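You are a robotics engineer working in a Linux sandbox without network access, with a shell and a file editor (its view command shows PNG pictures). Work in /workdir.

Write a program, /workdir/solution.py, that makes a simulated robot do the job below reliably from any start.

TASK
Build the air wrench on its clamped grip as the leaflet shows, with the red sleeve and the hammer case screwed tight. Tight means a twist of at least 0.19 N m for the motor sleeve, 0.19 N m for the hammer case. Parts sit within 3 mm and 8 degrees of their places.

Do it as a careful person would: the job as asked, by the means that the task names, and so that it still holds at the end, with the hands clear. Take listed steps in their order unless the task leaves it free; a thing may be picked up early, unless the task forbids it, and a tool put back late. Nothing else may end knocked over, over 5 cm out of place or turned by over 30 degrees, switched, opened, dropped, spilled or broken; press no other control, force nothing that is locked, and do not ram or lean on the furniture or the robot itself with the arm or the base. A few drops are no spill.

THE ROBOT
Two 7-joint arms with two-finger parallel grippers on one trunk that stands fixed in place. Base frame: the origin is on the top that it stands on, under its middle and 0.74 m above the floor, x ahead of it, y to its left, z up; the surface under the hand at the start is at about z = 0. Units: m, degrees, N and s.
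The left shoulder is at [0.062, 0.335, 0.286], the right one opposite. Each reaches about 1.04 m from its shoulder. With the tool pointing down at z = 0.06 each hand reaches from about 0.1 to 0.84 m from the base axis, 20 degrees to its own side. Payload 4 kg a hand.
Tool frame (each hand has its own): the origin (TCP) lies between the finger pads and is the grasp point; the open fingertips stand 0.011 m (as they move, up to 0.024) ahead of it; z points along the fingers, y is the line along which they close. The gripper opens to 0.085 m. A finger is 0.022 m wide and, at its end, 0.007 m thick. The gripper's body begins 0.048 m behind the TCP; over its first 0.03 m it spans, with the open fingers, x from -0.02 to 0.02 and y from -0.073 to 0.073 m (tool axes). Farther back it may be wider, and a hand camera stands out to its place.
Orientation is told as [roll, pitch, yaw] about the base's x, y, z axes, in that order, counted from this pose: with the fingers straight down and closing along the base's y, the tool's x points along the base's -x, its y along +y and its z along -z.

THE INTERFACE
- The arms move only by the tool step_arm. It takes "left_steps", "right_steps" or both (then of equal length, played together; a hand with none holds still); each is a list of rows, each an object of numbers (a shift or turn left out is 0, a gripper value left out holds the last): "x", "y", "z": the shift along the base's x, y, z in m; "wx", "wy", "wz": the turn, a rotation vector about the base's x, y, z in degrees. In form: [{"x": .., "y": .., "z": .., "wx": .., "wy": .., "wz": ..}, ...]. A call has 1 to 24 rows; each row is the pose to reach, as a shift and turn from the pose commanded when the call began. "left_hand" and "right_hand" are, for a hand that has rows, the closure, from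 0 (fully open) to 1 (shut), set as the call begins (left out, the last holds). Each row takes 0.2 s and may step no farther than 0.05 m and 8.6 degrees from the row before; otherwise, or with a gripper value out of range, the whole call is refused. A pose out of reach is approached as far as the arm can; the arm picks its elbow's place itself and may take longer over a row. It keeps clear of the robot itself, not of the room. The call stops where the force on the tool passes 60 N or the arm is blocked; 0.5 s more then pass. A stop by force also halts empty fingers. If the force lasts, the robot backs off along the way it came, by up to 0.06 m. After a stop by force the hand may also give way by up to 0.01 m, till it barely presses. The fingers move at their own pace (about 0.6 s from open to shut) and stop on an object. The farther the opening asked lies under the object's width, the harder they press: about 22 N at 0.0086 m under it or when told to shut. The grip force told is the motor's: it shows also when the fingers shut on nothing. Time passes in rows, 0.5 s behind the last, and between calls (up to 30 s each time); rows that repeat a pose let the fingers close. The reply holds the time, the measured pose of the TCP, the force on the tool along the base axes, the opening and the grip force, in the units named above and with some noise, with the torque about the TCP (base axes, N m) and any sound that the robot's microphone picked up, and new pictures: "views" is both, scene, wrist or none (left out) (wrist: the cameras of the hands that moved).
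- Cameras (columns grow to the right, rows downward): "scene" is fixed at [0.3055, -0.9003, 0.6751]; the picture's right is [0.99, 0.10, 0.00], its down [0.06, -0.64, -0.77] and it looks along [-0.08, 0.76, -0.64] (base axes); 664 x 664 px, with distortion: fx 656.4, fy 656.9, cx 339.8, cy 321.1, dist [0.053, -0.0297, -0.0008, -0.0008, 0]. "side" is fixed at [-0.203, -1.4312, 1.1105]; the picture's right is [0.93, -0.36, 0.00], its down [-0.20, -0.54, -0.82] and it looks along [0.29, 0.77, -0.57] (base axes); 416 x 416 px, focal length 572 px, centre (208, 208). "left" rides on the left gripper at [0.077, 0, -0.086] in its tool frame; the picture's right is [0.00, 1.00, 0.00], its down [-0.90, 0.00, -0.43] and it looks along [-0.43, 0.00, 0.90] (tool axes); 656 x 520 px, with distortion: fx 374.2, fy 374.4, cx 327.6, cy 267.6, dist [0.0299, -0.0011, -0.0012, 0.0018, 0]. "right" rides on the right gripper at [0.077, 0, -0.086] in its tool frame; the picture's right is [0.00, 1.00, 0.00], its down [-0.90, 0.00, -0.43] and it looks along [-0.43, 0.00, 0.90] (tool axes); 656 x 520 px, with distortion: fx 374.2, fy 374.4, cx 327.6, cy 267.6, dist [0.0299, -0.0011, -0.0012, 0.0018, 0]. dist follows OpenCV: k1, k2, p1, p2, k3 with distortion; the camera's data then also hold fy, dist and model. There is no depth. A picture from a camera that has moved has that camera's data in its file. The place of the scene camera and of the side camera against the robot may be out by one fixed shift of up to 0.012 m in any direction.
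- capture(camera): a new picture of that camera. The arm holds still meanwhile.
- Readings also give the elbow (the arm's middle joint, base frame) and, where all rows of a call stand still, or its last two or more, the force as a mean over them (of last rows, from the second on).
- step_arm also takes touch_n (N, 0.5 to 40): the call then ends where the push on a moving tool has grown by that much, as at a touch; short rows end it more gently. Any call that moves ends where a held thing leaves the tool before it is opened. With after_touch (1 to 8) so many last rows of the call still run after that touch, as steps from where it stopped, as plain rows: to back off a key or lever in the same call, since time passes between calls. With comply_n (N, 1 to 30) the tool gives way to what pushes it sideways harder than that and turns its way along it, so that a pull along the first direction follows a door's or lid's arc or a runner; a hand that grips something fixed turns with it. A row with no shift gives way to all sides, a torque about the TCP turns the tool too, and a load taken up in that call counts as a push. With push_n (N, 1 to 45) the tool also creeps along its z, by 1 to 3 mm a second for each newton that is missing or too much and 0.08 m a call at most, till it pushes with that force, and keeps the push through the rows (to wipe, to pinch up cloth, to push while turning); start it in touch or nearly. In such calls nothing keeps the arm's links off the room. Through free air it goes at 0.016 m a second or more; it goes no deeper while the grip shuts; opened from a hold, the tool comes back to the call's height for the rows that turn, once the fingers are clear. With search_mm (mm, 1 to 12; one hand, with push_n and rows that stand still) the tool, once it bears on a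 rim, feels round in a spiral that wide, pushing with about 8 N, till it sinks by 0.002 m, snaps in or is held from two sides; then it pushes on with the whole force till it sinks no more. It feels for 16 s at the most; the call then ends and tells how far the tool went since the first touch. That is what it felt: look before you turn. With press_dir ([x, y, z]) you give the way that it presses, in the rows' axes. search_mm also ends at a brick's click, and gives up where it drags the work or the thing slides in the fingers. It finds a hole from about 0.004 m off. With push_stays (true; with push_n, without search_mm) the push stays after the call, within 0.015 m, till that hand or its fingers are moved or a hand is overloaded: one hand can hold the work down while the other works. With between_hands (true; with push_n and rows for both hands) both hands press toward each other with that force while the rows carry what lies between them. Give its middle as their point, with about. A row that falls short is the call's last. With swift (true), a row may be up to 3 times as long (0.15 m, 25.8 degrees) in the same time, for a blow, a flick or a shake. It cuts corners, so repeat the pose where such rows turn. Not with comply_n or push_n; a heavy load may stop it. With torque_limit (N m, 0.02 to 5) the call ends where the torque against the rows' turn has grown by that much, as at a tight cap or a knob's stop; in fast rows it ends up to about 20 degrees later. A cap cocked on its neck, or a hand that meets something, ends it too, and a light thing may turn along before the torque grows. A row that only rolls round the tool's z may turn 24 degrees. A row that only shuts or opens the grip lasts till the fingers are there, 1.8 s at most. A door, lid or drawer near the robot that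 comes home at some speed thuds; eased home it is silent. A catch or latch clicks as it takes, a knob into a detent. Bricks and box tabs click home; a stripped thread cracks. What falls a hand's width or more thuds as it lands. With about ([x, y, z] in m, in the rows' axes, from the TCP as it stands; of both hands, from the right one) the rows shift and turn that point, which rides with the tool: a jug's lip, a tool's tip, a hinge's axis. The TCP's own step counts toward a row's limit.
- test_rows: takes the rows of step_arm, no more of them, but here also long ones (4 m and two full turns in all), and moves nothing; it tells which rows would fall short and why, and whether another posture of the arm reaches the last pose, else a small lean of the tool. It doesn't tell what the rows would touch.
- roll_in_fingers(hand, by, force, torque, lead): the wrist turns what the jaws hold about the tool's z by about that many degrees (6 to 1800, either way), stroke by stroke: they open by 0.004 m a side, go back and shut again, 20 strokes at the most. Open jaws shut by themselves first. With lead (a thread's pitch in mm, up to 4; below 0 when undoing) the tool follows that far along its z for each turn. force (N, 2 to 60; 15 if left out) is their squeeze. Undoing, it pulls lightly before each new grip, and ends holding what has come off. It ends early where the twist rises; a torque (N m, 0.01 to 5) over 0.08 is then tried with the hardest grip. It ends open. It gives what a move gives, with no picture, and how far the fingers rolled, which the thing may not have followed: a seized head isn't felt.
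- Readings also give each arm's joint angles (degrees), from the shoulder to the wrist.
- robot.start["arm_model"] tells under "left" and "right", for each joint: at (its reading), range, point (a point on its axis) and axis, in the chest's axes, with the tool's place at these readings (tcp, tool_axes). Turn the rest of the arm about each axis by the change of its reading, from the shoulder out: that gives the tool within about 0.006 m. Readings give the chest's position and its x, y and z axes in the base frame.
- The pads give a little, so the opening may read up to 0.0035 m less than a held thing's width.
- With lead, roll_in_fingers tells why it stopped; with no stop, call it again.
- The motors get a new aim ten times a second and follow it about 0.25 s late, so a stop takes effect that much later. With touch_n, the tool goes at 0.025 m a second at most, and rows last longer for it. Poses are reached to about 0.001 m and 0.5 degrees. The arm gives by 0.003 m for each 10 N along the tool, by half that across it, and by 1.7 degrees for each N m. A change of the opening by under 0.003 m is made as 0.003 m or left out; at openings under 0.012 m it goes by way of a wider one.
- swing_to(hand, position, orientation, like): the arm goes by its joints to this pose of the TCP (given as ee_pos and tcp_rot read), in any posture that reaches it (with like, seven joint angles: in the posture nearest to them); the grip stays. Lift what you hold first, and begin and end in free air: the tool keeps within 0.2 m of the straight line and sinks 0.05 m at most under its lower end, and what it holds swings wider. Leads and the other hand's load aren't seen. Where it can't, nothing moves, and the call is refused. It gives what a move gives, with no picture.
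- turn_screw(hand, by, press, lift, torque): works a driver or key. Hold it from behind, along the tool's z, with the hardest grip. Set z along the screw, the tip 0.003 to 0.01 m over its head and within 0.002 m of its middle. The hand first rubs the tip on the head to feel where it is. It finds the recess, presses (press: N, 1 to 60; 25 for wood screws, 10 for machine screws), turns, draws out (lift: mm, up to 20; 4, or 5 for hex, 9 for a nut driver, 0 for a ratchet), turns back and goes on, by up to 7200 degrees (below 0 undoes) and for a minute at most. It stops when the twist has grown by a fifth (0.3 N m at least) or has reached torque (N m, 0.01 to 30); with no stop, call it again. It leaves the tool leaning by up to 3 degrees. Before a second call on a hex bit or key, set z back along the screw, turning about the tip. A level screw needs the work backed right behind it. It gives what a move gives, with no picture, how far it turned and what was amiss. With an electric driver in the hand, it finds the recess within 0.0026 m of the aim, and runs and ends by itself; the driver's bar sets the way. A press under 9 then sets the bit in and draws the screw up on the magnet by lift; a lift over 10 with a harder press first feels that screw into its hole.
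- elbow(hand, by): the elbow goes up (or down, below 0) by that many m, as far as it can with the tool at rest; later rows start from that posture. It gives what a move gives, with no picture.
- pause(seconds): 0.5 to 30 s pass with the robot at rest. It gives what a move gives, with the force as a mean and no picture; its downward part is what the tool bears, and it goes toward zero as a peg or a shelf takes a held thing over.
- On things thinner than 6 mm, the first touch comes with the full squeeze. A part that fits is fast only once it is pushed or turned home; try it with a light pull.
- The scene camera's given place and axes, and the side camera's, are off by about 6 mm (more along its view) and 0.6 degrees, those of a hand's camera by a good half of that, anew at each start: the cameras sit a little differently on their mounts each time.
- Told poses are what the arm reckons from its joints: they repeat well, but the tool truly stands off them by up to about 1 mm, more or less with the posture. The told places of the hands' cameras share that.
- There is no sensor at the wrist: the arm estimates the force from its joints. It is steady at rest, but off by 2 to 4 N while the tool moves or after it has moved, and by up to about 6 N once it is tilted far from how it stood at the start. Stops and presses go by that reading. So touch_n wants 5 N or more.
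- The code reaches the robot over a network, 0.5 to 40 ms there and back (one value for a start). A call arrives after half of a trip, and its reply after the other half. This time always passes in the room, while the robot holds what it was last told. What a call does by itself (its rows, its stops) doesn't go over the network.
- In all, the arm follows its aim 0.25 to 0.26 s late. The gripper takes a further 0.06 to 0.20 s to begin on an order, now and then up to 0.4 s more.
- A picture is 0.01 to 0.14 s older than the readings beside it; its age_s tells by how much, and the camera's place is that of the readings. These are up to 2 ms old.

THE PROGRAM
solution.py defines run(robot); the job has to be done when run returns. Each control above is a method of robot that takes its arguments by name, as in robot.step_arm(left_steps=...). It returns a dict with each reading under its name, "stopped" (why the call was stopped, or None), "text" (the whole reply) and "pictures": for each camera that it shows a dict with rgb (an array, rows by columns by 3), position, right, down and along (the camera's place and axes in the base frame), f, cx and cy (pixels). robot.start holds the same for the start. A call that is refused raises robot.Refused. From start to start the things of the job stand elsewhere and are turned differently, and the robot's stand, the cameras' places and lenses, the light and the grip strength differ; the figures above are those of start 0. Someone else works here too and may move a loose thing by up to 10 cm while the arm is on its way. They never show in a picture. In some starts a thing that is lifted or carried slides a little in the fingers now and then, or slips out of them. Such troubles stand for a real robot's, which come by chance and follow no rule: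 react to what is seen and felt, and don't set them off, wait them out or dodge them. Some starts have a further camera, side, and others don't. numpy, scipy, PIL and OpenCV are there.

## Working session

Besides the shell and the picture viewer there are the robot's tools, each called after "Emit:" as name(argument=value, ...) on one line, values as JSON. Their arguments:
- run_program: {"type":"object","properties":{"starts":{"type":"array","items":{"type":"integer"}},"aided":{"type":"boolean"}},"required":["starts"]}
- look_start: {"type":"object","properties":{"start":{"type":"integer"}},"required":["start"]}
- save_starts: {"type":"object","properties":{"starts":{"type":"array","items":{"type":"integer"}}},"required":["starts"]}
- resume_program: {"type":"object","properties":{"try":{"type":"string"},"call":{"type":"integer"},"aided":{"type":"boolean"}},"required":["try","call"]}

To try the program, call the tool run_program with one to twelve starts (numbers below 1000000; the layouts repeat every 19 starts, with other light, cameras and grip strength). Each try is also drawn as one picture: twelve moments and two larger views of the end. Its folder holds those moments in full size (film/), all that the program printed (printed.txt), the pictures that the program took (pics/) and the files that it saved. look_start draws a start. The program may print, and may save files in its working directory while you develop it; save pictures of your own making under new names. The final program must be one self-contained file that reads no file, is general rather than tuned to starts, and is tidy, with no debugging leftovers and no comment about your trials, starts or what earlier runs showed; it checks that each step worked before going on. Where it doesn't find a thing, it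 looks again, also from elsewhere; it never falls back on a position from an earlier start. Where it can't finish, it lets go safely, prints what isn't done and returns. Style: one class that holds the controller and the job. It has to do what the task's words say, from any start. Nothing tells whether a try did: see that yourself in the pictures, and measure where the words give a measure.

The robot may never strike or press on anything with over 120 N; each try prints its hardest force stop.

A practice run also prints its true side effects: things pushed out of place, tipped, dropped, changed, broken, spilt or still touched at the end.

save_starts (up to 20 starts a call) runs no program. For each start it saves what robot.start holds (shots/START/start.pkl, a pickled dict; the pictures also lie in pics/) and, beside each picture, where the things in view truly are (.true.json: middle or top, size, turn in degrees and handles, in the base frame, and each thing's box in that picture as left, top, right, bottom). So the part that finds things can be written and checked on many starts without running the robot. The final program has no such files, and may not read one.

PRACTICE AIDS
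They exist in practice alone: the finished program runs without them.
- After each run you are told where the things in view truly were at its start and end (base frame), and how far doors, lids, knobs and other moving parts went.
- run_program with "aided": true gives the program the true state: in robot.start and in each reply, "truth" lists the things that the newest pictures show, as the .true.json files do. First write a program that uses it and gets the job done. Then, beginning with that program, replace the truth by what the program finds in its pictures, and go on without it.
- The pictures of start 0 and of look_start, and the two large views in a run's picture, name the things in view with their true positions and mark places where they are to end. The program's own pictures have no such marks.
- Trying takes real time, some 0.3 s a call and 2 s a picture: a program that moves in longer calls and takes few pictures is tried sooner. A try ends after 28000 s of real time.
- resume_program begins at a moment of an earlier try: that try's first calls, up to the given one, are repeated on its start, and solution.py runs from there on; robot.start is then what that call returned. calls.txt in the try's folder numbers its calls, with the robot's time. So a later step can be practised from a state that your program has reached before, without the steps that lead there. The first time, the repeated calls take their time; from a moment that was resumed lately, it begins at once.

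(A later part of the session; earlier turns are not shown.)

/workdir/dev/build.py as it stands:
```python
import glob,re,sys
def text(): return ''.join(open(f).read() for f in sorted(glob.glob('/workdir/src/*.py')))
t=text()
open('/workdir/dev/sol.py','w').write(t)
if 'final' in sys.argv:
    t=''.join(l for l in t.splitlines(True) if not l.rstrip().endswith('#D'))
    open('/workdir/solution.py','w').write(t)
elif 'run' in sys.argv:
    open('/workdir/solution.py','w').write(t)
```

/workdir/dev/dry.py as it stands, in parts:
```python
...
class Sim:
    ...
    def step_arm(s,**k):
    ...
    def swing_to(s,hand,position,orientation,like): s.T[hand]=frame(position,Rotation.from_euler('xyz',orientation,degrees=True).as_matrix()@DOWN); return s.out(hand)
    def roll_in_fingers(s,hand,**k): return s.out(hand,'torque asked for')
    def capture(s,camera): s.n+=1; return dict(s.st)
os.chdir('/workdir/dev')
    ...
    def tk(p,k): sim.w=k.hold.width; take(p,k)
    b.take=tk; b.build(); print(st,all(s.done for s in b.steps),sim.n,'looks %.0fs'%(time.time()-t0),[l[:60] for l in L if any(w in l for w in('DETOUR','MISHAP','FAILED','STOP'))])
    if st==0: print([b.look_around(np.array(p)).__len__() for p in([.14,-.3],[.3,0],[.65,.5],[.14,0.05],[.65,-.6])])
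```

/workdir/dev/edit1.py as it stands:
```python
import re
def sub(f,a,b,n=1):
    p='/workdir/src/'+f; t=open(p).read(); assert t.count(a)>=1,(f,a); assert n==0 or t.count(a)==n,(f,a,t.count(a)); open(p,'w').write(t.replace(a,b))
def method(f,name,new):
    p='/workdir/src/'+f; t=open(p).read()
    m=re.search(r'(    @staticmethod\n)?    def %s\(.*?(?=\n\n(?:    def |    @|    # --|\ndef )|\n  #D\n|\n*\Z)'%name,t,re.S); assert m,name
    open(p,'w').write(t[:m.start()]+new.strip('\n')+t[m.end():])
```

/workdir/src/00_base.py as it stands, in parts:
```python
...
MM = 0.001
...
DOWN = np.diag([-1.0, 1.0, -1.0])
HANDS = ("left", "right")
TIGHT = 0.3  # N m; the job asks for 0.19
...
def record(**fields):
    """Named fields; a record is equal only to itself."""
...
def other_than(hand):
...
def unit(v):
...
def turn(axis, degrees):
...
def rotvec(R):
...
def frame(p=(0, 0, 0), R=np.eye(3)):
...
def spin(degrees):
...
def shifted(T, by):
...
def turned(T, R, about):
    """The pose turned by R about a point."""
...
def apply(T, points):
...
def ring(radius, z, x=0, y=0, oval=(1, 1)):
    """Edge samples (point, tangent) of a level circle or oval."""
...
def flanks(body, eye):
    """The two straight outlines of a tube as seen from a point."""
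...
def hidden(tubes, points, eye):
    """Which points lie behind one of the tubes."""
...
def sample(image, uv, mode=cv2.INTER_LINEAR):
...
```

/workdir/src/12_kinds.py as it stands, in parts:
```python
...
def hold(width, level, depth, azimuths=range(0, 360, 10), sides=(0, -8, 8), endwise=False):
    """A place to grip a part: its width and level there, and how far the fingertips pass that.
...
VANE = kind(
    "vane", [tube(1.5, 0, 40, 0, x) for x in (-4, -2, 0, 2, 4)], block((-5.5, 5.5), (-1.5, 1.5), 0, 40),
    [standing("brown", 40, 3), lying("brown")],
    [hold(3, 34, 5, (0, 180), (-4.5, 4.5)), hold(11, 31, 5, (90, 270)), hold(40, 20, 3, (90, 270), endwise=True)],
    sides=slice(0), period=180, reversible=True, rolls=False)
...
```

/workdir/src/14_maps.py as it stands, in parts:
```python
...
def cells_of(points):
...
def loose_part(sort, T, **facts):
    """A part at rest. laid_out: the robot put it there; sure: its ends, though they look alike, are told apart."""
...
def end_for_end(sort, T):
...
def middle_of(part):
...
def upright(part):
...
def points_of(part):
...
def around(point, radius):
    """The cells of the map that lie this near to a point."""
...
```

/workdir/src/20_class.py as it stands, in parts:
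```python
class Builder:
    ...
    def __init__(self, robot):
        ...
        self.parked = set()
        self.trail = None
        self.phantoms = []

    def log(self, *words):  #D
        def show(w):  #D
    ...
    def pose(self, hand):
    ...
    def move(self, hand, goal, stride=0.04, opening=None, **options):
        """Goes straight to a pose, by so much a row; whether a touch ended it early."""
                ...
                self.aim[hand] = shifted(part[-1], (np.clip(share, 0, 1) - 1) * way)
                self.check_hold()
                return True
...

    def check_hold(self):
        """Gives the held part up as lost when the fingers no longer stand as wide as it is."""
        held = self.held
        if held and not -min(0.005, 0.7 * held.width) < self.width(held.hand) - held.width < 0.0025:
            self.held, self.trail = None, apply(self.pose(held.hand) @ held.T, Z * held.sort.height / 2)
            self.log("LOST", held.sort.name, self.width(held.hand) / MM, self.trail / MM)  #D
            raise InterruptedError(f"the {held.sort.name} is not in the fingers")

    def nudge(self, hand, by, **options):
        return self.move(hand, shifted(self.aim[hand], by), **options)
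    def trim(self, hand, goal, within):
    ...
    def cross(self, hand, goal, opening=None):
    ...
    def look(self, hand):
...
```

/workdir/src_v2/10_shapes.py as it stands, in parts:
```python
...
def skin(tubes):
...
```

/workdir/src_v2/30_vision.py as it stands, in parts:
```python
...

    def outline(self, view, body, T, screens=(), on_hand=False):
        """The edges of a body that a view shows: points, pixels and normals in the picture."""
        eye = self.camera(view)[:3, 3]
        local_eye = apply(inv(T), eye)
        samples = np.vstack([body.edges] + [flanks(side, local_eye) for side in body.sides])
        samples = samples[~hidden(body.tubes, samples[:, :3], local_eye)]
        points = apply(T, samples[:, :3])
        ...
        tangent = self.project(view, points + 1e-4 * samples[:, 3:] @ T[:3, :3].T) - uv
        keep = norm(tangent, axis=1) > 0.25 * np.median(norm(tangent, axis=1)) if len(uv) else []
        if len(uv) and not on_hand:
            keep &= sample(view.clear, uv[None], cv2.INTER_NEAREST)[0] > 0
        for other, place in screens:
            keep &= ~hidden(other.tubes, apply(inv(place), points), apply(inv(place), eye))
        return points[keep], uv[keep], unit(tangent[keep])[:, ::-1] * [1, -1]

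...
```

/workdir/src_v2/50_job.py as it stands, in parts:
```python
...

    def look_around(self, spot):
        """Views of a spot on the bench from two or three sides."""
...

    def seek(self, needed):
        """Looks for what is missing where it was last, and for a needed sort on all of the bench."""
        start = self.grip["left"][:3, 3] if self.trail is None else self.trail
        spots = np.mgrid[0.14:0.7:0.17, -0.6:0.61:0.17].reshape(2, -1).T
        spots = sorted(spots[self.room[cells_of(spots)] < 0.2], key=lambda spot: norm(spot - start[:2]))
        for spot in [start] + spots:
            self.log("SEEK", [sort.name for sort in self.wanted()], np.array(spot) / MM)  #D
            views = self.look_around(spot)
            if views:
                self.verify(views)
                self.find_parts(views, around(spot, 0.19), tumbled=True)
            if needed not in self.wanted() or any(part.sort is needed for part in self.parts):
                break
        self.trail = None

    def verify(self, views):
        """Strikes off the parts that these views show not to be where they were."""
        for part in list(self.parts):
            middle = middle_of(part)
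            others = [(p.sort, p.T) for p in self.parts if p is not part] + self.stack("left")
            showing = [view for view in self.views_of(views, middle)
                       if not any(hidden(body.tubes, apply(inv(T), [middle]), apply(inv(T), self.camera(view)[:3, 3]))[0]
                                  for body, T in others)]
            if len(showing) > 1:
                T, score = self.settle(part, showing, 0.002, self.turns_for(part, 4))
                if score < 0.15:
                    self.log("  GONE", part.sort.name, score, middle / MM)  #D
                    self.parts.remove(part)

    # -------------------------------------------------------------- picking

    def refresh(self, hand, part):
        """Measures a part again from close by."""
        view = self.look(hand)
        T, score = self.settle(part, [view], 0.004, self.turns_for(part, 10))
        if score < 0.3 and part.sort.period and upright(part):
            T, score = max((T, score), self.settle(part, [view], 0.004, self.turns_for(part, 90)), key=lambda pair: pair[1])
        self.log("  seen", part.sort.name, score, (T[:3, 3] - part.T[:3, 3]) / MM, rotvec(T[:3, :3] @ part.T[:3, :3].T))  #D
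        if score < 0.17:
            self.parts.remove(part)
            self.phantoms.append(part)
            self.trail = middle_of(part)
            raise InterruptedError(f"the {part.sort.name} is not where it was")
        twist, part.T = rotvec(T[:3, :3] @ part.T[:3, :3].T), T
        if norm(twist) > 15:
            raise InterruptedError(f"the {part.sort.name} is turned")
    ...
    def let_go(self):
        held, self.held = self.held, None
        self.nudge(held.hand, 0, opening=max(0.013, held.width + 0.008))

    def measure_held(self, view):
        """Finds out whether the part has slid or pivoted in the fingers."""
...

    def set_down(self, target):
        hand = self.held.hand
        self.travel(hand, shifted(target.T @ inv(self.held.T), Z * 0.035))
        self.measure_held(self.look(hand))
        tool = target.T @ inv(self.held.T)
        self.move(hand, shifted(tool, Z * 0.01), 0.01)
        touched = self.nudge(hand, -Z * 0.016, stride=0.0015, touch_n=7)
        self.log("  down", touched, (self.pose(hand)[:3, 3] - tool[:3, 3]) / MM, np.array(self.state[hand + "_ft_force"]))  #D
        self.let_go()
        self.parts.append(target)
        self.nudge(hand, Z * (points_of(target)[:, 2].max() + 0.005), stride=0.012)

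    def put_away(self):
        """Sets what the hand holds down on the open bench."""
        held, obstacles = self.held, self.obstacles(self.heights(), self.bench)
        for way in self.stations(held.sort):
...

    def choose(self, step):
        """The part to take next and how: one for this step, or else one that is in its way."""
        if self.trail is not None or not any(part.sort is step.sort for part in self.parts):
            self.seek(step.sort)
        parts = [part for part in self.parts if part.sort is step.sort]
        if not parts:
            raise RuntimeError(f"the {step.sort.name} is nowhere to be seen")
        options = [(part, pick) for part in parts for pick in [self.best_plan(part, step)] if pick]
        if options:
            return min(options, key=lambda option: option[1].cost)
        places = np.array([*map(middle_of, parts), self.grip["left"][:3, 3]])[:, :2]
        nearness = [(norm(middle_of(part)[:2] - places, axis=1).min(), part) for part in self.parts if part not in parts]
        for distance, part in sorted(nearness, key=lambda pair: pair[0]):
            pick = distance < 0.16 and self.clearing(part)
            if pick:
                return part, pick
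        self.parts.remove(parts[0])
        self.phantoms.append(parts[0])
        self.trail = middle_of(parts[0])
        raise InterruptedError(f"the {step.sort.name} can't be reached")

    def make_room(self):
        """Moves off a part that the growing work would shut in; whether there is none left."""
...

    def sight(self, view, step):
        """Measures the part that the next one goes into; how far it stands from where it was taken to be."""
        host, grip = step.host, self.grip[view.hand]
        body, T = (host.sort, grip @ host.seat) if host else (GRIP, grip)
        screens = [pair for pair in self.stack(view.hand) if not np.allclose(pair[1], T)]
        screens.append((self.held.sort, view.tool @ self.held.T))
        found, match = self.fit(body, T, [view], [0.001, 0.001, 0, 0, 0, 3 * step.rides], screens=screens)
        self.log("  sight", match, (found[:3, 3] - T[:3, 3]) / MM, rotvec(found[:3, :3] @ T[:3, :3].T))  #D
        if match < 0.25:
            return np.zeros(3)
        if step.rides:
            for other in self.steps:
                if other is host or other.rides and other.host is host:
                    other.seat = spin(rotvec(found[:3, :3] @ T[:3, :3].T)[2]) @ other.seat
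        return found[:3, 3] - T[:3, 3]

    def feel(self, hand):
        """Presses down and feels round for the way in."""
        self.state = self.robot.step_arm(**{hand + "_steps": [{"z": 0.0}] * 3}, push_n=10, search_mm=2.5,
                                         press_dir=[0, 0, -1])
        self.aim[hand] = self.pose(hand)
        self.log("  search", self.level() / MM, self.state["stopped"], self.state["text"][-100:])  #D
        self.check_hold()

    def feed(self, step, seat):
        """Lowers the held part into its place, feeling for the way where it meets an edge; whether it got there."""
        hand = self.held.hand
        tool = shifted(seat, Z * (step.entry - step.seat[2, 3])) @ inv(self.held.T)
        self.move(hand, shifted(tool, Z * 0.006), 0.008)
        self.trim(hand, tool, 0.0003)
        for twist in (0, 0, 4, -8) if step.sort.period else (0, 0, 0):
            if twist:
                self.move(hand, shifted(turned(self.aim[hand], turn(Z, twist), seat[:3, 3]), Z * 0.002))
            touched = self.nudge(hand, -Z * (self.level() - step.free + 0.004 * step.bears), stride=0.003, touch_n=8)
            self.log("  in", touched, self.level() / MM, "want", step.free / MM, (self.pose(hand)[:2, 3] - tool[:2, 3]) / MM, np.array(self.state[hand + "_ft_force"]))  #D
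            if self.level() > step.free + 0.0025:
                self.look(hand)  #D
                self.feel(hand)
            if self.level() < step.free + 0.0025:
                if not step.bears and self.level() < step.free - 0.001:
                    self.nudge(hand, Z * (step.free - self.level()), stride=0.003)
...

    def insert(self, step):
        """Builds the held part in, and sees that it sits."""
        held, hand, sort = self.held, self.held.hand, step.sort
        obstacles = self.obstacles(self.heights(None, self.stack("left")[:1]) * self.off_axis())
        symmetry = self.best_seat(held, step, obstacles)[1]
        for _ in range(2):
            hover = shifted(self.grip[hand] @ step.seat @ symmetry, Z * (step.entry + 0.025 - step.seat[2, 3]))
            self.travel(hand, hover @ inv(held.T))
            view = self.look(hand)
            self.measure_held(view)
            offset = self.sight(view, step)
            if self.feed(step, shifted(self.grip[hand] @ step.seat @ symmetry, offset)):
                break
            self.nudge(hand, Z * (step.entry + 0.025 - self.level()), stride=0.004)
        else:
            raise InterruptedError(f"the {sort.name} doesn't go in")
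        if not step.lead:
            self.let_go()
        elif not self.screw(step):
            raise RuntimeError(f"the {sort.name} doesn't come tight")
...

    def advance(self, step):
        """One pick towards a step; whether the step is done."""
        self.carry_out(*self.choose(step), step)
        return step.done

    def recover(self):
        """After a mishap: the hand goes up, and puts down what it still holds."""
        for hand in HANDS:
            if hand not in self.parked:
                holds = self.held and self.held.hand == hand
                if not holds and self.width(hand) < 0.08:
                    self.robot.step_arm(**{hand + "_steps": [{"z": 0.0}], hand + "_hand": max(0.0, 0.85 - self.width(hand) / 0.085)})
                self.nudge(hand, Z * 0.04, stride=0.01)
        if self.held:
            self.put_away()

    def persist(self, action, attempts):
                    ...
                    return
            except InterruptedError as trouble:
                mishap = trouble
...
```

```bash
cd /workdir; cat > dev/t.py <<'E'
from edit1 import *
J='50_job.py'
sub('20_class.py','''        self.trail = None
        self.phantoms = []
''','''        self.trail = None
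        self.traces = {}
        self.phantoms = []
''')
sub('30_vision.py','''        for other, place in screens:
            keep &= ~hidden(other.tubes, apply(inv(place), points), apply(inv(place), eye))
        return points[keep]''','''        keep &= self.in_sight(view, points, screens)
        return points[keep]''')
sub('30_vision.py','''keep = norm(tangent, axis=1) > 0.25 * np.median(norm(tangent, axis=1)) if len(uv) else []''',
'''keep = norm(tangent, axis=1) > (0.25 * np.median(norm(tangent, axis=1)) if len(uv) else 0)''')
sub('30_vision.py','''    def outline(self, view''','''    def in_sight(self, view, points, screens):
        """Which points none of these bodies hides from the camera."""
        eye, seen = self.camera(view)[:3, 3], np.ones(len(points), bool)
        for body, T in screens:
            seen &= ~hidden(body.tubes, apply(inv(T), points), apply(inv(T), eye))
        return seen

    def outline(self, view''')
sub('30_vision.py','''        eye = self.camera(view)[:3, 3]
        local_eye = apply(inv(T), eye)
        samples = np.vstack([body.edges] + [flanks(side, local_eye) for side in body.sides])
        samples = samples[~hidden(body.tubes, samples[:, :3], local_eye)]''','''        eye = apply(inv(T), self.camera(view)[:3, 3])
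        samples = np.vstack([body.edges] + [flanks(side, eye) for side in body.sides])
        samples = samples[~hidden(body.tubes, samples[:, :3], eye)]''')
method(J,'look_around','''
    def viewpoints(self, spot, leans, distance):
        """Tool poses that point at a spot from all sides, their cost, and the obstacles that it is judged by."""
        yaws, leans = np.array(list(product(range(0, 360, 15), leans))).T
        tools = frame(spot, turn(Z, yaws) @ turn(Y, leans) @ DOWN) @ frame(-Z * distance)
        obstacles = self.obstacles(self.heights() + 0.02)
        return tools, self.crowding(tools, finger_skin(0.085, 0.085), obstacles), obstacles

    def look_around(self, spot):
        """Views of a spot from two or three sides."""
        tools, cost, obstacles = self.viewpoints(spot, (0, 15, 30, -15), 0.2 - min(0.08, spot[2]))
        costs = {hand: self.strain(hand, tools, cost, obstacles) + 0.5 * (hand in self.parked) for hand in HANDS}
        hand = min(HANDS, key=lambda hand: np.sort(costs[hand])[:32].clip(None, 9).sum())
        cost, eyes, views = costs[hand], (tools @ self.mount[hand])[:, :3, 3], []
        while len(views) < 3 and np.isfinite(cost.min()):
            best = cost.argmin()
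            cost[norm(eyes - eyes[best], axis=1) < 0.09] = np.inf
            self.travel(hand, tools[best], 0.085 if self.width(hand) < 0.08 else None)
            views.append(self.look(hand))
        return views
''')
method(J,'seek','''
    def seek(self, needed):
        """Looks for what is missing where it was last, and for a needed sort on all of the bench."""
        if self.trail is not None:
            self.traces.update({sort.name: self.trail for sort in self.wanted()})
        start = self.traces.get(needed.name, self.grip["left"][:3, 3]) if self.trail is None else self.trail
        spots = np.mgrid[0.14:0.7:0.17, -0.6:0.61:0.17, :1].reshape(3, -1).T
        spots = sorted(spots[self.room[cells_of(spots)] < 0.2], key=lambda spot: norm(spot - start))
        for spot in [start * [1, 1, 0]] + spots:
            self.log("SEEK", [sort.name for sort in self.wanted()], np.array(spot) / MM)  #D
            self.limit()  #D
            views = self.look_around(spot)
            if views:
                self.verify(views)
                self.find_parts(views, around(spot, 0.19), tumbled=True)
            if any(part.sort is needed for part in self.parts):
                break
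        self.trail = None
''')
method(J,'verify','''
    def verify(self, views):
        """Strikes off the parts that these views show not to be where they were."""
        for part in list(self.parts):
            middle = middle_of(part)
            others = [(p.sort, p.T) for p in self.parts if p is not part] + self.stack("left")
            showing = [view for view in self.views_of(views, middle) if self.in_sight(view, middle[None], others)[0]]
            if len(showing) > 1 and self.settle(part, showing, 0.002, self.turns_for(part, 4))[1] < 0.15:
                self.log("  GONE", part.sort.name, middle / MM)  #D
                self.parts.remove(part)

    def strike_off(self, part, reason):
        """Gives up a part's known place, so that it is looked for anew."""
        self.parts = [other for other in self.parts if other is not part]
        self.phantoms.append(part)
        self.trail = middle_of(part)
        raise InterruptedError(f"the {part.sort.name} {reason}")
''')
method(J,'refresh','''
    def refresh(self, hand, part):
        """Measures a part again from close by; in a wider range if it isn't quite where it was."""
        views, score, before = [self.look(hand)], 0.0, part.T
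        for span, within, gain, least in ((0.004, 10, 0, 0.19), (0.016, 25, 0.08, 0.27), (0.003, 90, 0.015, 0.19)):
            if score < 0.36 or within == 90 and upright(part) and part.sort.period:
                T, merit = self.settle(part, views, span, self.turns_for(part, within if upright(part) else within % 90))
                self.log("  seen" if within == 10 else "  wider", part.sort.name, merit, (T[:3, 3] - before[:3, 3]) / MM, rotvec(T[:3, :3] @ before[:3, :3].T))  #D
                if merit > max(score + gain, least):
                    part.T, score = T, merit
        if not score:
            self.strike_off(part, "is not where it was")
        return 0 if upright(part) else rotvec(before[:3, :3].T @ part.T[:3, :3])[2]
'''.replace('''"""Measures a part again from close by; in a wider range if it isn't quite where it was."""''','''"""Measures a part again from close by, more widely if it isn't quite there; how far it has rolled."""'''))
method(J,'take','''
    def approach(self, part, pick):
        """Brings the open jaws round a part, as it is seen from close by; the tool's pose for the grasp."""
        hand, planned = pick.hand, part.T @ pick.offset
        out = self.way_out(planned)
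        tips = apply(planned, finger_skin(pick.opening, pick.hold.width))
        above = (points_of(part) @ out).max() - (tips @ out).min() + 0.004
        grazes = tips[:, 2].min() < points_of(part)[:, 2].min() + 0.0015
        part.failures.append((hand, planned[:3, :3]))
        self.travel(hand, shifted(planned, out * above + Z * 0.022), pick.opening)
        roll = self.refresh(hand, part)
        tool = part.T @ spin(-roll) @ pick.offset
        if norm((tool - planned)[:3, 3]) > 0.007 or norm(rotvec(tool[:3, :3] @ planned[:3, :3].T)) > 12:
            part.failures.pop()
            raise InterruptedError(f"the {part.sort.name} has moved")
        self.move(hand, shifted(tool, out * above), 0.01)
        self.trim(hand, shifted(tool, out * above), 0.0006)
        touched = self.nudge(hand, -out * (above - 0.003 * grazes), stride=0.005, touch_n=10)
        if grazes and not touched and self.nudge(hand, -out * 0.006, stride=0.001, touch_n=7):
            self.nudge(hand, out * 0.0005)
        self.log("  at", (self.pose(hand)[:3, 3] - tool[:3, 3]) / MM, grazes, touched)  #D
        if (self.pose(hand)[:3, 3] - tool[:3, 3]) @ out > 0.003:
            self.trail = middle_of(part)
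            raise InterruptedError(f"the fingers met something at the {part.sort.name}")
        return tool

    def take(self, part, pick):
        """Grips a part and lifts it."""
        hand, sort, width = pick.hand, part.sort, pick.hold.width
        tool = self.approach(part, pick)
        T = inv(tool) @ part.T @ pick.offset @ pick.T
        if pick.target:
            pick.target.T = pick.target.T @ inv(pick.T) @ T
        self.nudge(hand, 0, opening=0)
        slack = inv(self.pose(hand)) @ tool
        T = frame(slack[:3, 3] * [1, 0, 1], turn(Y, rotvec(slack[:3, :3])[1])) @ T
        self.log("  shut", self.width(hand) / MM, slack[:3, 3] / MM, np.array(self.state[hand + "_ft_force"]))  #D
        if not -min(0.003, 0.7 * width) < self.width(hand) - width < 0.0025:
            self.strike_off(part, "is not between the fingers")
        self.parts.remove(part)
        self.held = record(hand=hand, sort=sort, T=T, hold=pick.hold, sure=part.sure,
                           pivot=apply(T, pick.hold.centre))
        if self.nudge(hand, Z * 0.03, stride=0.005, touch_n=20):
            self.nudge(hand, Z * (tool[2, 3] - self.aim[hand][2, 3]))
            self.let_go()
            self.strike_off(part, "doesn't come up")
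        self.drill()  #D

    def limit(self):  #D
        if self.state["time"] > 4500: raise RuntimeError("dev time limit")  #D
  #D
    def drill(self):  #D
        import os, random  #D
        start, held = int(("0" + os.getcwd().split("_start")[-1]) if "_start" in os.getcwd() else 0), self.held  #D
        k = sum(s.done for s in self.steps); rng = random.Random(start * 100 + k); self.drilled = getattr(self, "drilled", set())  #D
        if 1000 <= start < 2000 and k not in self.drilled and rng.random() < 0.45:  #D
            self.drilled.add(k); hand = held.hand; self.held = None  #D
            self.nudge(hand, Z * rng.uniform(0.0, 0.07) + Z * 0.03 * (held.sort is VANE), stride=0.02)  #D
            a = rng.uniform(0, 6.28); by = np.array([math.cos(a), math.sin(a), 0.8]) * rng.uniform(0.005, 0.04)  #D
            self.log("DRILL", held.sort.name)  #D
            self.nudge(hand, by, stride=0.012, opening=max(0.013, held.hold.width + 0.006)); self.nudge(hand, 0, opening=0)  #D
            self.held = held; self.check_hold()  #D
''')
sub(J,'''held.width + 0.008''','''held.hold.width + 0.008''')
method('20_class.py','check_hold','''
    def check_hold(self):
        """Gives the held part up as lost when the fingers no longer stand as wide as it is."""
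        held = self.held
        if held and not -min(0.005, 0.7 * held.hold.width) < self.width(held.hand) - held.hold.width < 0.0025:
            self.held, self.trail = None, apply(self.pose(held.hand) @ held.T, Z * held.sort.height / 2)
            self.log("LOST", held.sort.name, self.width(held.hand) / MM, self.trail / MM)  #D
            raise InterruptedError(f"the {held.sort.name} is not in the fingers")
''')
method(J,'measure_held','''
    def measure_held(self, views):
        """Finds out whether the part has slid or pivoted in the fingers; how well the pictures bear that out.

        The first view is the holding hand's own, which alone tells only the larger changes, and none of a thin blade.
        """
        held, sort, alone = self.held, self.held.sort, len(views) == 1
        if alone and held.hold.width < 0.005:
            return 1.0
        tool = views[0].tool
        T, jaws, pivot = tool @ held.T, tool[:3, 1], apply(tool, held.pivot)
        along = T[:3, 2] if abs(T[:3, 2] @ jaws) < 0.5 else tool[:3, 2]
        along = unit(along - jaws * (along @ jaws))
        axes, roll = np.c_[np.cross(jaws, along), jaws, along], 2 * bool(sort.period)
        best = self.score(sort, self.fit(sort, T, views, [0.0004, 0.0002, 0.0004, 0.1, 0.7, roll], axes=axes)[0], views)
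        least, spread = best + (0.05 if alone else -0.02), [0.0005 if alone else 0.0015, 0.0002, 0.0015, 0.1, 3, roll]
        first = best  #D
        near = product(np.outer((0, 2, 4, 7), unit(jaws * jaws[2] - Z)), (0, -5, 5, -10, 10, -16, 16))
        far = product(np.outer(range(-12, 13, 4), along), range(-36, 37, 6))
        for trials in (near, far):
            for slide, degrees in trials:
                trial = shifted(turned(T, turn(jaws, degrees), pivot), slide * MM)
                trial = self.fit(sort, trial, views, spread, (3, 2, 1.5), axes)[0]
                score = self.score(sort, trial, views)
                merit = score - abs(degrees) * (0.002 if alone else 0.0005)
                if merit > least:
                    best, least, held.T = score, merit, inv(tool) @ trial
            if best > (0.17 if alone else 0.27):
                break
        self.log("  held", first, len(views))  #D
        if not np.allclose(tool @ held.T, T): self.log("  SLID", best, axes.T @ (apply(tool @ held.T @ inv(T), pivot) - pivot) / MM, axes.T @ rotvec((tool @ held.T)[:3, :3] @ T[:3, :3].T))  #D
        return best
''')
method(J,'set_down','''
    def set_down(self, target):
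        """Lowers the held part till it rests on the bench, and lets it go."""
        hand = self.held.hand
        self.travel(hand, shifted(target.T @ inv(self.held.T), Z * 0.035))
        self.measure_held([self.look(hand)])
        tool = target.T @ inv(self.held.T)
        self.move(hand, shifted(tool, Z * 0.025), 0.01)
        if not self.nudge(hand, -Z * 0.018, stride=0.005, touch_n=9):
            self.nudge(hand, -Z * 0.018, stride=0.0015, touch_n=7)
        self.log("  down", self.state["stopped"] is not None, (self.pose(hand)[:3, 3] - tool[:3, 3]) / MM, np.array(self.state[hand + "_ft_force"]))  #D
        self.let_go()
        self.parts.append(target)
        self.nudge(hand, Z * (points_of(target)[:, 2].max() + 0.005), stride=0.012)
''')
method(J,'choose','''
    def choose(self, step):
        """The part to take next and how: one for this step, or else one that is in its way."""
        if self.trail is not None or not any(part.sort is step.sort for part in self.parts):
            self.seek(step.sort)
        parts = [part for part in self.parts if part.sort is step.sort]
        if not parts:
            raise RuntimeError(f"the {step.sort.name} is nowhere to be seen")
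        options = [(part, pick) for part in parts for pick in [self.best_plan(part, step)] if pick]
        if options:
            return min(options, key=lambda option: option[1].cost)
        middle = middle_of(parts[0])
        if any(phantom.sort is step.sort and norm(middle_of(phantom) - middle) < 0.01 for phantom in self.phantoms):
            places = np.array([middle, self.grip["left"][:3, 3]])[:, :2]
            nearness = [(norm(middle_of(part)[:2] - places, axis=1).min() - part.sort.radius, part)
                        for part in self.parts if part not in parts and not part.laid_out]
            for distance, part in sorted(nearness, key=lambda pair: pair[0])[:4]:
                pick = distance < 0.12 and self.clearing(part)
                if pick:
                    return part, pick
        self.strike_off(parts[0], "can't be reached")
''')
method(J,'sight','''
    def sight(self, view, step):
        """Measures the part that the next one goes into; how far it stands from where it was taken to be."""
        host, hand = step.host, self.held.hand
        body, T = (host.sort, self.grip[hand] @ host.seat) if host else (GRIP, self.grip[hand])
        screens = self.stack(hand, host)[not host:] + [(self.held.sort, self.pose(hand) @ self.held.T)]
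        turns = step.rides and view.hand == hand
        spread = [0.001, 0.001, 0, 0, 0, 3 * turns] if view.hand == hand else [0.002, 0.002, 0.002, 0, 0, 0]
        found, match = self.fit(body, T, [view], spread, (4, 3, 2, 1.5, 1.5), screens=screens)
        self.log("  sight", match, (found[:3, 3] - T[:3, 3]) / MM, rotvec(found[:3, :3] @ T[:3, :3].T))  #D
        if match < 0.25:
            return np.zeros(3)
        for other in self.steps * turns:
            if other is host or other.rides and other.host is host:
                other.seat = spin(rotvec(found[:3, :3] @ T[:3, :3].T)[2]) @ other.seat
        return found[:3, 3] - T[:3, 3]

    def watch(self, step, offset):
        """The other hand's view of the held part from the side, if it can get one, in the holding hand's terms."""
        holder, hand = self.held.hand, other_than(self.held.hand)
        tool = self.pose(holder)
        spot = apply(tool @ self.held.T, Z * self.held.sort.height / 3)
        tools, cost, obstacles = self.viewpoints(spot, (-55, -45, -35, 45, 55), 0.16)
        squint = 1 - abs(unit((tools @ self.mount[hand])[:, :3, 3] - spot) @ tool[:3, 1])
        cost = self.strain(hand, tools, np.where(squint < 0.55, cost + 14 * squint, np.inf), obstacles, tool)
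        self.log("  watch", cost.min(), squint[cost.argmin()])  #D
        if not np.isfinite(cost.min()):
            return []
        self.cross(hand, tools[cost.argmin()], 0.085 if self.width(hand) < 0.08 else None)
        view = self.look(hand)
        view.tool = self.grip[holder] @ inv(self.grip[hand]) @ view.tool
        view.tool = shifted(view.tool, offset - self.sight(view, step))
        return [view]

    def line_up(self, step, doubtful):
        """Brings the held part over its place and measures both, in doubt from the side too; the seat's pose."""
        held, hand = self.held, self.held.hand
        obstacles = self.obstacles(self.heights(None, self.stack("left")[:1]) * self.off_axis())
        for _ in range(3):
            cost, symmetry = self.best_seat(held, step, obstacles)
            if not np.isfinite(cost):
                break
            before, seat = held.T, self.grip[hand] @ step.seat @ symmetry
            self.travel(hand, shifted(seat, Z * (step.entry + 0.025 - step.seat[2, 3])) @ inv(held.T))
            views = [self.look(hand)]
            offset = self.sight(views[0], step)
            if doubtful or self.measure_held(views) < 0.17:
                held.T = before
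                if self.measure_held(views + self.watch(step, offset)) < 0.1:
                    break
            if norm(rotvec(held.T[:3, :3] @ before[:3, :3].T)) < 8:
                return shifted(self.grip[hand] @ step.seat @ symmetry, offset)
        raise InterruptedError(f"the {held.sort.name} sits awry in the fingers")
''')
sub(J,'''        hand = self.held.hand
        tool = shifted(seat, Z * (step.entry''','''        hand, slanting = self.held.hand, abs(self.held.T[2, 2]) < 0.9
        tool = shifted(seat, Z * (step.entry''')
sub(J,'''            touched = self.nudge(hand, -Z * (self.level() - step.free + 0.004 * step.bears), stride=0.003, touch_n=8)
            self.log("  in", touched,''','''            self.nudge(hand, -Z * (self.level() - step.free + 0.004 * step.bears), stride=0.003, touch_n=8)
            self.log("  in", self.state["stopped"] is not None,''')
sub(J,'''            if self.level() > step.free + 0.0025:
                self.look(hand)  #D
''','''            if slanting and self.level() > step.entry - 0.008:
                break
            if self.level() > step.free + 0.0025:
                self.look(hand)  #D
''')
method(J,'screw','''
    def roll(self, hand, by, lead, **options):
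        """Turns what the jaws hold along its thread; the turns made, and whether the twist rose to what is asked."""
        self.state = self.robot.roll_in_fingers(hand=hand, by=by, force=15, lead=lead, **options)
        self.aim[hand] = self.pose(hand)
        self.log("  screw", self.pose(hand)[2, 3] / MM, self.state["stopped"], self.state["fingers rolled"], self.state.get("sound"))  #D
        return abs(self.state["fingers rolled"]) / 360, "torque asked for" in (self.state["stopped"] or "")

    def comes_off(self, held, place):
        """Grips a part again at the place where it was let go, and tries it with a light pull."""
        self.move(held.hand, frame(place, self.aim[held.hand][:3, :3]), 0.003, touch_n=10)
        self.nudge(held.hand, 0, opening=0)
        self.held = held
        if not self.nudge(held.hand, Z * 0.015, stride=0.002, touch_n=12):
            return True
        self.move(held.hand, frame(place, self.aim[held.hand][:3, :3]), 0.003)
        self.let_go()
        return False

    def screw(self, step):
        """Screws the held part down till the twist is well over what is asked, after all the turns of its thread.

        A part that comes tight too soon is undone. One that its thread doesn't take is the wrong way round.
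        """
        held, hand, total = self.held, self.held.hand, 0
        place, sunk = self.aim[hand][:3, 3], self.level() < step.free - 0.0015
        self.held = None
        for call in range(5):
            turns, tight = self.roll(hand, 1800, step.lead, torque=TIGHT)
            total += turns
            if tight and total * step.lead * MM > 0.7 * (step.free - step.seat[2, 3]):
                return
            if tight:
                self.roll(hand, -360 * total - 90, -step.lead)
            if (tight or sunk or call) and self.comes_off(held, place):
                self.draw_out(step)
                if held.sort.reversible and not tight:
                    held.T, held.sure = end_for_end(held.sort, held.T), True
                raise InterruptedError(f"the thread doesn't take the {held.sort.name}")
        raise RuntimeError(f"the {held.sort.name} doesn't come tight")

    def draw_out(self, step):
        self.nudge(self.held.hand, Z * (step.entry + 0.025 - self.level()), stride=0.005, touch_n=25)
''')
method(J,'proud','''
    def top_of(self, step):
        return apply(self.grip["left"] @ step.seat, Z * step.sort.height)

    def colour_on_top(self, sort, T, views, screens):
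        """The share of a part's top face that shows its colour, and not a dark hole."""
        way, radius = sort.ways[0], norm(sort.skin[:, :2], axis=1) / MM
        on_top = (sort.skin[:, 2] > sort.height - 1e-5) & (radius < way.ring[0]) & (radius > way.ring[1])
        top, shown, seen = apply(T, sort.skin[on_top]), 0, 5
        for view in views:
            coloured = self.material(view, way.material.split()) & (view.soft.max(2) > 0.4 * np.median(view.soft))
            clear, coloured = (sample(image, self.project(view, top)[None], cv2.INTER_NEAREST)[0]
                               * self.in_sight(view, top, screens) for image in (view.clear, coloured & view.clear))
            shown, seen = shown + coloured.sum(), seen + clear.sum()
        return shown / seen

    def proud(self, step, views, least):
        """How far a part stands over its seat in these views; None if they don't show it with this score."""
        if not views:
            return None
        seat, screens = self.grip[views[0].hand] @ step.seat, self.stack(views[0].hand, step)
        rises = np.arange(-2, 32) * MM
        trials = [self.align(step.sort, shifted(seat, Z * rise), views, 0.0008, 0.0004, screens) for rise in rises]
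        scores = np.array([score for _, score in trials])
        raised = scores.max() > max(scores[:5].max() + 0.05, 0.26)
        best = scores.argmax() if raised else scores[:5].argmax()
        colour = step.bears or self.colour_on_top(step.sort, trials[best][0], views, screens)
        self.log("  check", scores[:5].max(), rises[scores[:5].argmax()] / MM, "else", scores[6:].max(), rises[6 + scores[6:].argmax()] / MM, "colour", colour)  #D
        return rises[best] * raised if scores[best] > least and colour > 0.1 else None

    def back_off(self, hand):
        """Raises the hand over the work and opens it."""
        top = max(0.1, *(self.top_of(step)[2] for step in self.steps if step.done))
        self.nudge(hand, Z * max(0.02, top + 0.05 - self.aim[hand][2, 3]), stride=0.012)
        self.nudge(hand, 0, opening=max(0.05, self.width(hand)))

    def glance(self, hand):
        """Two views of the work from over it."""
        first = self.look(hand)
        across = self.aim[hand][:3, 1] * [1, 1, 0]
        self.nudge(hand, across * math.copysign(0.045, across @ ([0.4, 0, 0] - self.aim[hand][:3, 3])), stride=0.025)
        return [first, self.look(hand)]
''')
method(J,'press','''
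    def press(self, hand, step, rise, tool):
        """Presses a part home with the fingertips, from over the pose in which the tool let it go."""
        opening = max(0.0, step.sort.holds[0].width - 0.011)
        top = self.top_of(step)[2] + fingertip(opening)
        self.move(hand, frame([*tool[:2, 3], top + rise + 0.015], tool[:3, :3]), 0.01, opening)
        self.nudge(hand, -Z * (rise + 0.018), stride=0.002, touch_n=8)
        self.log("  PRESS", rise / MM, (self.pose(hand)[2, 3] - top) / MM)  #D
        self.back_off(hand)

    def confirm(self, hand, step, tool):
        """Sees that a part that was let go sits; one that stands proud is pressed home, or else is loose again."""
        rise = self.proud(step, self.glance(hand), 0.17)
        if rise and step.pitches == (0,):
            self.press(hand, step, rise, tool)
            rise = self.proud(step, self.glance(hand), 0.17)
        if rise != 0:
            rise = self.proud(step, self.look_around(self.top_of(step)), 0.17)
        if rise is None:
            self.trail = self.top_of(step)
        elif rise:
            self.parts.append(loose_part(step.sort, shifted(self.grip[hand] @ step.seat, Z * rise)))
        if rise != 0:
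            step.done = False
            raise InterruptedError(f"the {step.sort.name} doesn't sit in its place")
''')
method(J,'insert','''
    def insert(self, step):
        """Builds the held part in, and sees that it sits."""
        hand = self.held.hand
        for attempt in range(3):
            if self.feed(step, self.line_up(step, attempt or step.pitches != (0,))):
                break
            self.draw_out(step)
        else:
            raise InterruptedError(f"the {step.sort.name} doesn't go in")
        if step.lead:
            self.screw(step)
        else:
            self.let_go()
        step.done, tool = True, self.aim[hand]
        self.back_off(hand)
        if not step.lead:
            self.confirm(hand, step, tool)
''')
method(J,'advance','''
    def advance(self, step):
        """One pick towards a step, unless its part has dropped into its place; whether the step is done."""
        self.limit()  #D
        top = self.top_of(step)
        if not (step.done or step.lead or self.trail is None) and norm((self.trail - top)[:2]) < 0.012:
            if self.proud(step, self.look_around(top), 0.28) == 0:
                step.done, self.trail = True, None
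        if not step.done:
            self.carry_out(*self.choose(step), step)
        return step.done
''')
method(J,'recover','''
    def recover(self):
        """After a mishap: the hands go up, an empty one opening first, and what is still held is put down."""
        for hand in HANDS:
            if hand not in self.parked:
                if not (self.held and self.held.hand == hand) and self.width(hand) < 0.08:
                    self.nudge(hand, 0, opening=self.width(hand) + 0.013)
                self.nudge(hand, Z * 0.04, stride=0.01)
        if self.held:
            self.put_away()
''')
sub(J,'except InterruptedError as trouble:','except (InterruptedError, self.robot.Refused) as trouble:')
E
cd dev; python3 t.py; cd ..; python3 dev/build.py; grep -n "fingers rolled" -r runs/011_start0/*.txt | head -3; ls runs/011_start0
```

```text
runs/011_start0/log.txt:273:559   screw 104.90 None 449, 0.7061] chest position: [0.0001, 0.0001, 0.2855] chest axes: [[1.0, 0.0, 0.0], [0.0, 1.0, 0.0], [0.0, 0.0, 1.0]] fingers rolled: 920.0 strokes: 6
runs/011_start0/log.txt:274:585   screw 104.50 the twist at the wrist rose to the torque asked for xes: [[1.0, 0.0, 0.0], [0.0, 1.0, 0.0], [0.0, 0.0, 1.0]] fingers rolled: 143.0 strokes: 3 stopped: the twist at the wrist rose to the torque asked for
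calls.txt
film
film.png
log.txt
pics
printed.txt
solution.py
views.pkl
```

```bash
cd /workdir; cat > dev/t.py <<'E'
from edit1 import *
method('50_job.py','recover','''
    def recover(self):
        """After a mishap: the hands go up, an empty one opening first, and what is still held is put down."""
        for hand in HANDS:
            if hand not in self.parked:
                if not (self.held and self.held.hand == hand) and self.width(hand) < 0.08:
                    closure = max(0.0, 0.85 - self.width(hand) / 0.085)
                    self.state = self.robot.step_arm(**{hand + "_steps": [{"z": 0.0}], hand + "_hand": closure})
                self.nudge(hand, Z * 0.04, stride=0.01)
        if self.held:
            self.put_away()
''')
E
cd dev; python3 t.py; python3 build.py
python3 - <<'E'
t=open('/workdir/dev/dry.py').read()
t=t.replace("def roll_in_fingers(s,hand,**k): return s.out(hand,'torque asked for')","""def roll_in_fingers(s,hand,**k):
        s.rolls=getattr(s,'rolls',0)+1; return dict(s.out(hand,'torque asked for' if s.rolls>2 else None),**{'fingers rolled':1000})""")
t=t.replace("b.take=tk;","b.take=tk; b.colour_on_top=lambda *a:1;")
t=t.replace("for w in('DETOUR','MISHAP','FAILED','STOP'))","for w in('DETOUR','MISHAP','FAILED','STOP','watch','PICK sleeve'))").replace("np.array(p))","np.array(p+[0]))").replace("l[:60]","l[:34]")
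open('/workdir/dev/dry.py','w').write(t)
E
(python3 dry.py 0 2 4 > t0.txt 2>&1 &) ; python3 dry.py 1 3 5; sleep 20; cat t0.txt
cat > /workdir/solution.py <<'E'
def run(robot):
    r = robot.roll_in_fingers(hand="left", by=20, force=15, lead=1.5, torque=0.3)
    print(list(r), r["text"][-300:])
E
```

```text
Trying again: the thread doesn't take the sleeve
Trying again: the thread doesn't take the sleeve
1 True 99 looks 16s ['PICK sleeve 89.99999999999999 [ 31', 'PICK sleeve 8.537736462515939e-07 ', "MISHAP the thread doesn't take the", 'PICK sleeve 180.0 [260.   40.   40', 'PICK sleeve 90.0 [260.    60.    2', 'PICK sleeve 8.537736462515939e-07 ', "MISHAP the thread doesn't take the", 'PICK sleeve 180.0 [260.   40.   40', 'PICK sleeve 89.99999999999999 [260', 'PICK sleeve 0.0 [260.   40.   40.4', '  watch 6.2589926015408475 0.12495']
Trying again: the thread doesn't take the sleeve
Trying again: the thread doesn't take the sleeve
Trying again: the anvil sits awry in the fingers
Trying again: the anvil sits awry in the fingers
Gave up: there is no place for the anvil. Not built in: anvil, case
The hands are not clear: there is no place for the anvil
3 False 91 looks 13s ['PICK sleeve 89.99999999999999 [ 32', 'PICK sleeve 8.537736462515939e-07 ', "MISHAP the thread doesn't take the", 'PICK sleeve 180.0 [ 220.  -140.   ', '  DETOUR', 'PICK sleeve 89.99999999999999 [140', '  DETOUR', 'PICK sleeve 0.0 [120.  140.   40.4', "MISHAP the thread doesn't take the", 'PICK sleeve 180.0 [120.  140.   40', 'PICK sleeve 90.00000000000001 [ 28', 'PICK sleeve 0.0 [180.  180.   40.4', 'MISHAP the anvil sits awry in the ', 'MISHAP the anvil sits awry in the ', 'FAILED there is no place for the a']
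Trying again: the thread doesn't take the sleeve
Trying again: the thread doesn't take the sleeve
Trying again: the anvil sits awry in the fingers
Gave up: there is no place for the anvil. Not built in: anvil, case
The hands are not clear: there is no place for the anvil
5 False 93 looks 17s ['PICK sleeve 89.99999999999999 [  6', 'PICK sleeve 8.537736462515939e-07 ', "MISHAP the thread doesn't take the", 'PICK sleeve 180.0 [ 120.  -140.   ', 'PICK sleeve 89.99999999999999 [420', 'PICK sleeve 0.0 [120.  140.   40.4', "MISHAP the thread doesn't take the", 'PICK sleeve 180.0 [120.  140.   40', '  DETOUR', 'PICK sleeve 90.0 [ 500.   -460.   ', 'PICK sleeve 1.4787793334710982e-06', 'MISHAP the anvil sits awry in the ', 'FAILED there is no place for the a']
Trying again: the thread doesn't take the sleeve
Trying again: the thread doesn't take the sleeve
0 True 97 looks 16s ['PICK sleeve 0.0 [ 304.37 -302.3   ', "MISHAP the thread doesn't take the", 'PICK sleeve 180.0 [180.    0.   40', 'PICK sleeve 89.99999999999999 [240', 'PICK sleeve 8.537736462515939e-07 ', "MISHAP the thread doesn't take the", 'PICK sleeve 180.0 [140.  -80.   40', 'PICK sleeve 89.99999999999999 [240', 'PICK sleeve 1.2074182697257333e-06', '  watch 6.215275644942231 0.125258', '  DETOUR']
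[3, 3, 3, 3, 3]
Trying again: the thread doesn't take the sleeve
Trying again: the thread doesn't take the sleeve
Trying again: the anvil sits awry in the fingers
Trying again: the anvil sits awry in the fingers
Gave up: there is no place for the anvil. Not built in: anvil, case
The hands are not clear: there is no place for the anvil
2 False 93 looks 15s ['PICK sleeve 89.99999999999999 [ 13', 'PICK sleeve 1.2074182697257333e-06', "MISHAP the thread doesn't take the", 'PICK sleeve 179.99999914622634 [12', '  DETOUR', 'PICK sleeve 89.99999999999999 [460', 'PICK sleeve 8.537736462515939e-07 ', "MISHAP the thread doesn't take the", 'PICK sleeve 180.0 [120.  -80.   40', '  DETOUR', 'PICK sleeve 89.99999999999999 [460', 'PICK sleeve 1.4787793334710982e-06', 'MISHAP the anvil sits awry in the ', 'MISHAP the anvil sits awry in the ', 'FAILED there is no place for the a']
Trying again: the thread doesn't take the sleeve
Trying again: the thread doesn't take the sleeve
4 True 103 looks 18s ['PICK sleeve 89.99999999999999 [ 21', 'PICK sleeve 0.0 [240.  120.   40.4', "MISHAP the thread doesn't take the", 'PICK sleeve 180.0 [180.   80.   40', 'PICK sleeve 90.0 [ 260.   -440.   ', 'PICK sleeve 1.2074182697257333e-06', "MISHAP the thread doesn't take the", 'PICK sleeve 180.0 [240.   80.   40', 'PICK sleeve 89.99999999999999 [560', 'PICK sleeve 0.0 [160.   60.   40.4', '  watch 6.155513342379742 0.125531']
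```

Emit:
run_program(starts=[0])

```text
start 0: the program ran to its end; ended at 3 s after 1 calls; force stops 0; side effects: none; picture: runs/012_start0/film.png
truly, at the start (base frame, m): sealed bearing middle [0.203, -0.114, 0.005], turned 110.0 degrees; sealed bearing middle [0.382, -0.182, 0.005], turned -67.0 degrees; bronze end plate middle [0.497, 0.121, 0.006], turned -7.0 degrees; vane rotor middle [0.408, -0.006, 0.041], turned -143.0 degrees; motor cylinder middle [0.24, 0.125, 0.02], turned 80.0 degrees; vane middle [0.39, 0.216, 0.023], turned 9.0 degrees; vane middle [0.396, 0.181, 0.023], turned 9.0 degrees; vane middle [0.401, 0.147, 0.023], turned 9.0 degrees; vane middle [0.407, 0.112, 0.023], turned 9.0 degrees; vane middle [0.412, 0.077, 0.023], turned 9.0 degrees; vane middle [0.418, 0.043, 0.023], turned 9.0 degrees; alloy end plate middle [0.285, 0.262, 0.006], turned -58.0 degrees; hammer cage middle [0.188, -0.281, 0.022], turned 112.0 degrees; cam bush middle [0.342, -0.23, 0.006], turned -24.0 degrees; hammer pin middle [0.422, -0.166, 0.015], turned -155.0 degrees; hammer pin middle [0.218, -0.381, 0.015], turned 102.0 degrees
truly, at the end (base frame, m): sealed bearing middle [0.203, -0.114, 0.005], turned 110.0 degrees; sealed bearing middle [0.382, -0.182, 0.005], turned -67.0 degrees; bronze end plate middle [0.497, 0.121, 0.006], turned -7.0 degrees; vane rotor middle [0.408, -0.006, 0.041], turned -143.0 degrees; motor cylinder middle [0.24, 0.125, 0.02], turned 80.0 degrees; vane middle [0.39, 0.216, 0.023], turned 9.0 degrees; vane middle [0.396, 0.181, 0.023], turned 9.0 degrees; vane middle [0.401, 0.147, 0.023], turned 9.0 degrees; vane middle [0.407, 0.112, 0.023], turned 9.0 degrees; vane middle [0.412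, 0.077, 0.023], turned 9.0 degrees; vane middle [0.418, 0.043, 0.023], turned 9.0 degrees; alloy end plate middle [0.285, 0.262, 0.006], turned -58.0 degrees; hammer cage middle [0.188, -0.281, 0.022], turned 112.0 degrees; cam bush middle [0.342, -0.23, 0.006], turned -24.0 degrees; hammer pin middle [0.422, -0.166, 0.015], turned -155.0 degrees; hammer pin middle [0.218, -0.381, 0.015], turned 102.0 degrees
['stopped', 'text', 'time', 'left_ee_pos', 'left_tcp_rot', 'left_ft_force', 'left_mean force', 'left_wrist_torque', 'left_gripper_width', 'left_finger_force', 'left_joint angles', 'left_elbow', 'right_ee_pos', 'right_tcp_rot', 'right_ft_force', 'right_mean force', 'right_wrist_torque', 'right_gripper_width', 'right_finger_force', 'right_joint angles', 'right_elbow', 'chest position', 'chest axes', 'fingers rolled', 'strokes', 'pictures'] ger_force: 0.0
right_joint angles: [32.5, 29.5, 67.2, 83.4, -27.1, 84.8, -145.7]
right_elbow: [0.2441, -0.2239, 0.6489]
chest position: [0.0001, 0.0001, 0.2855]
chest axes: [[1.0, 0.0, 0.0], [0.0, 1.0, 0.0], [0.0, 0.0, 1.0]]
fingers rolled: 0.0
strokes: 0
stopped: the jaws are shut, and hold nothing
```

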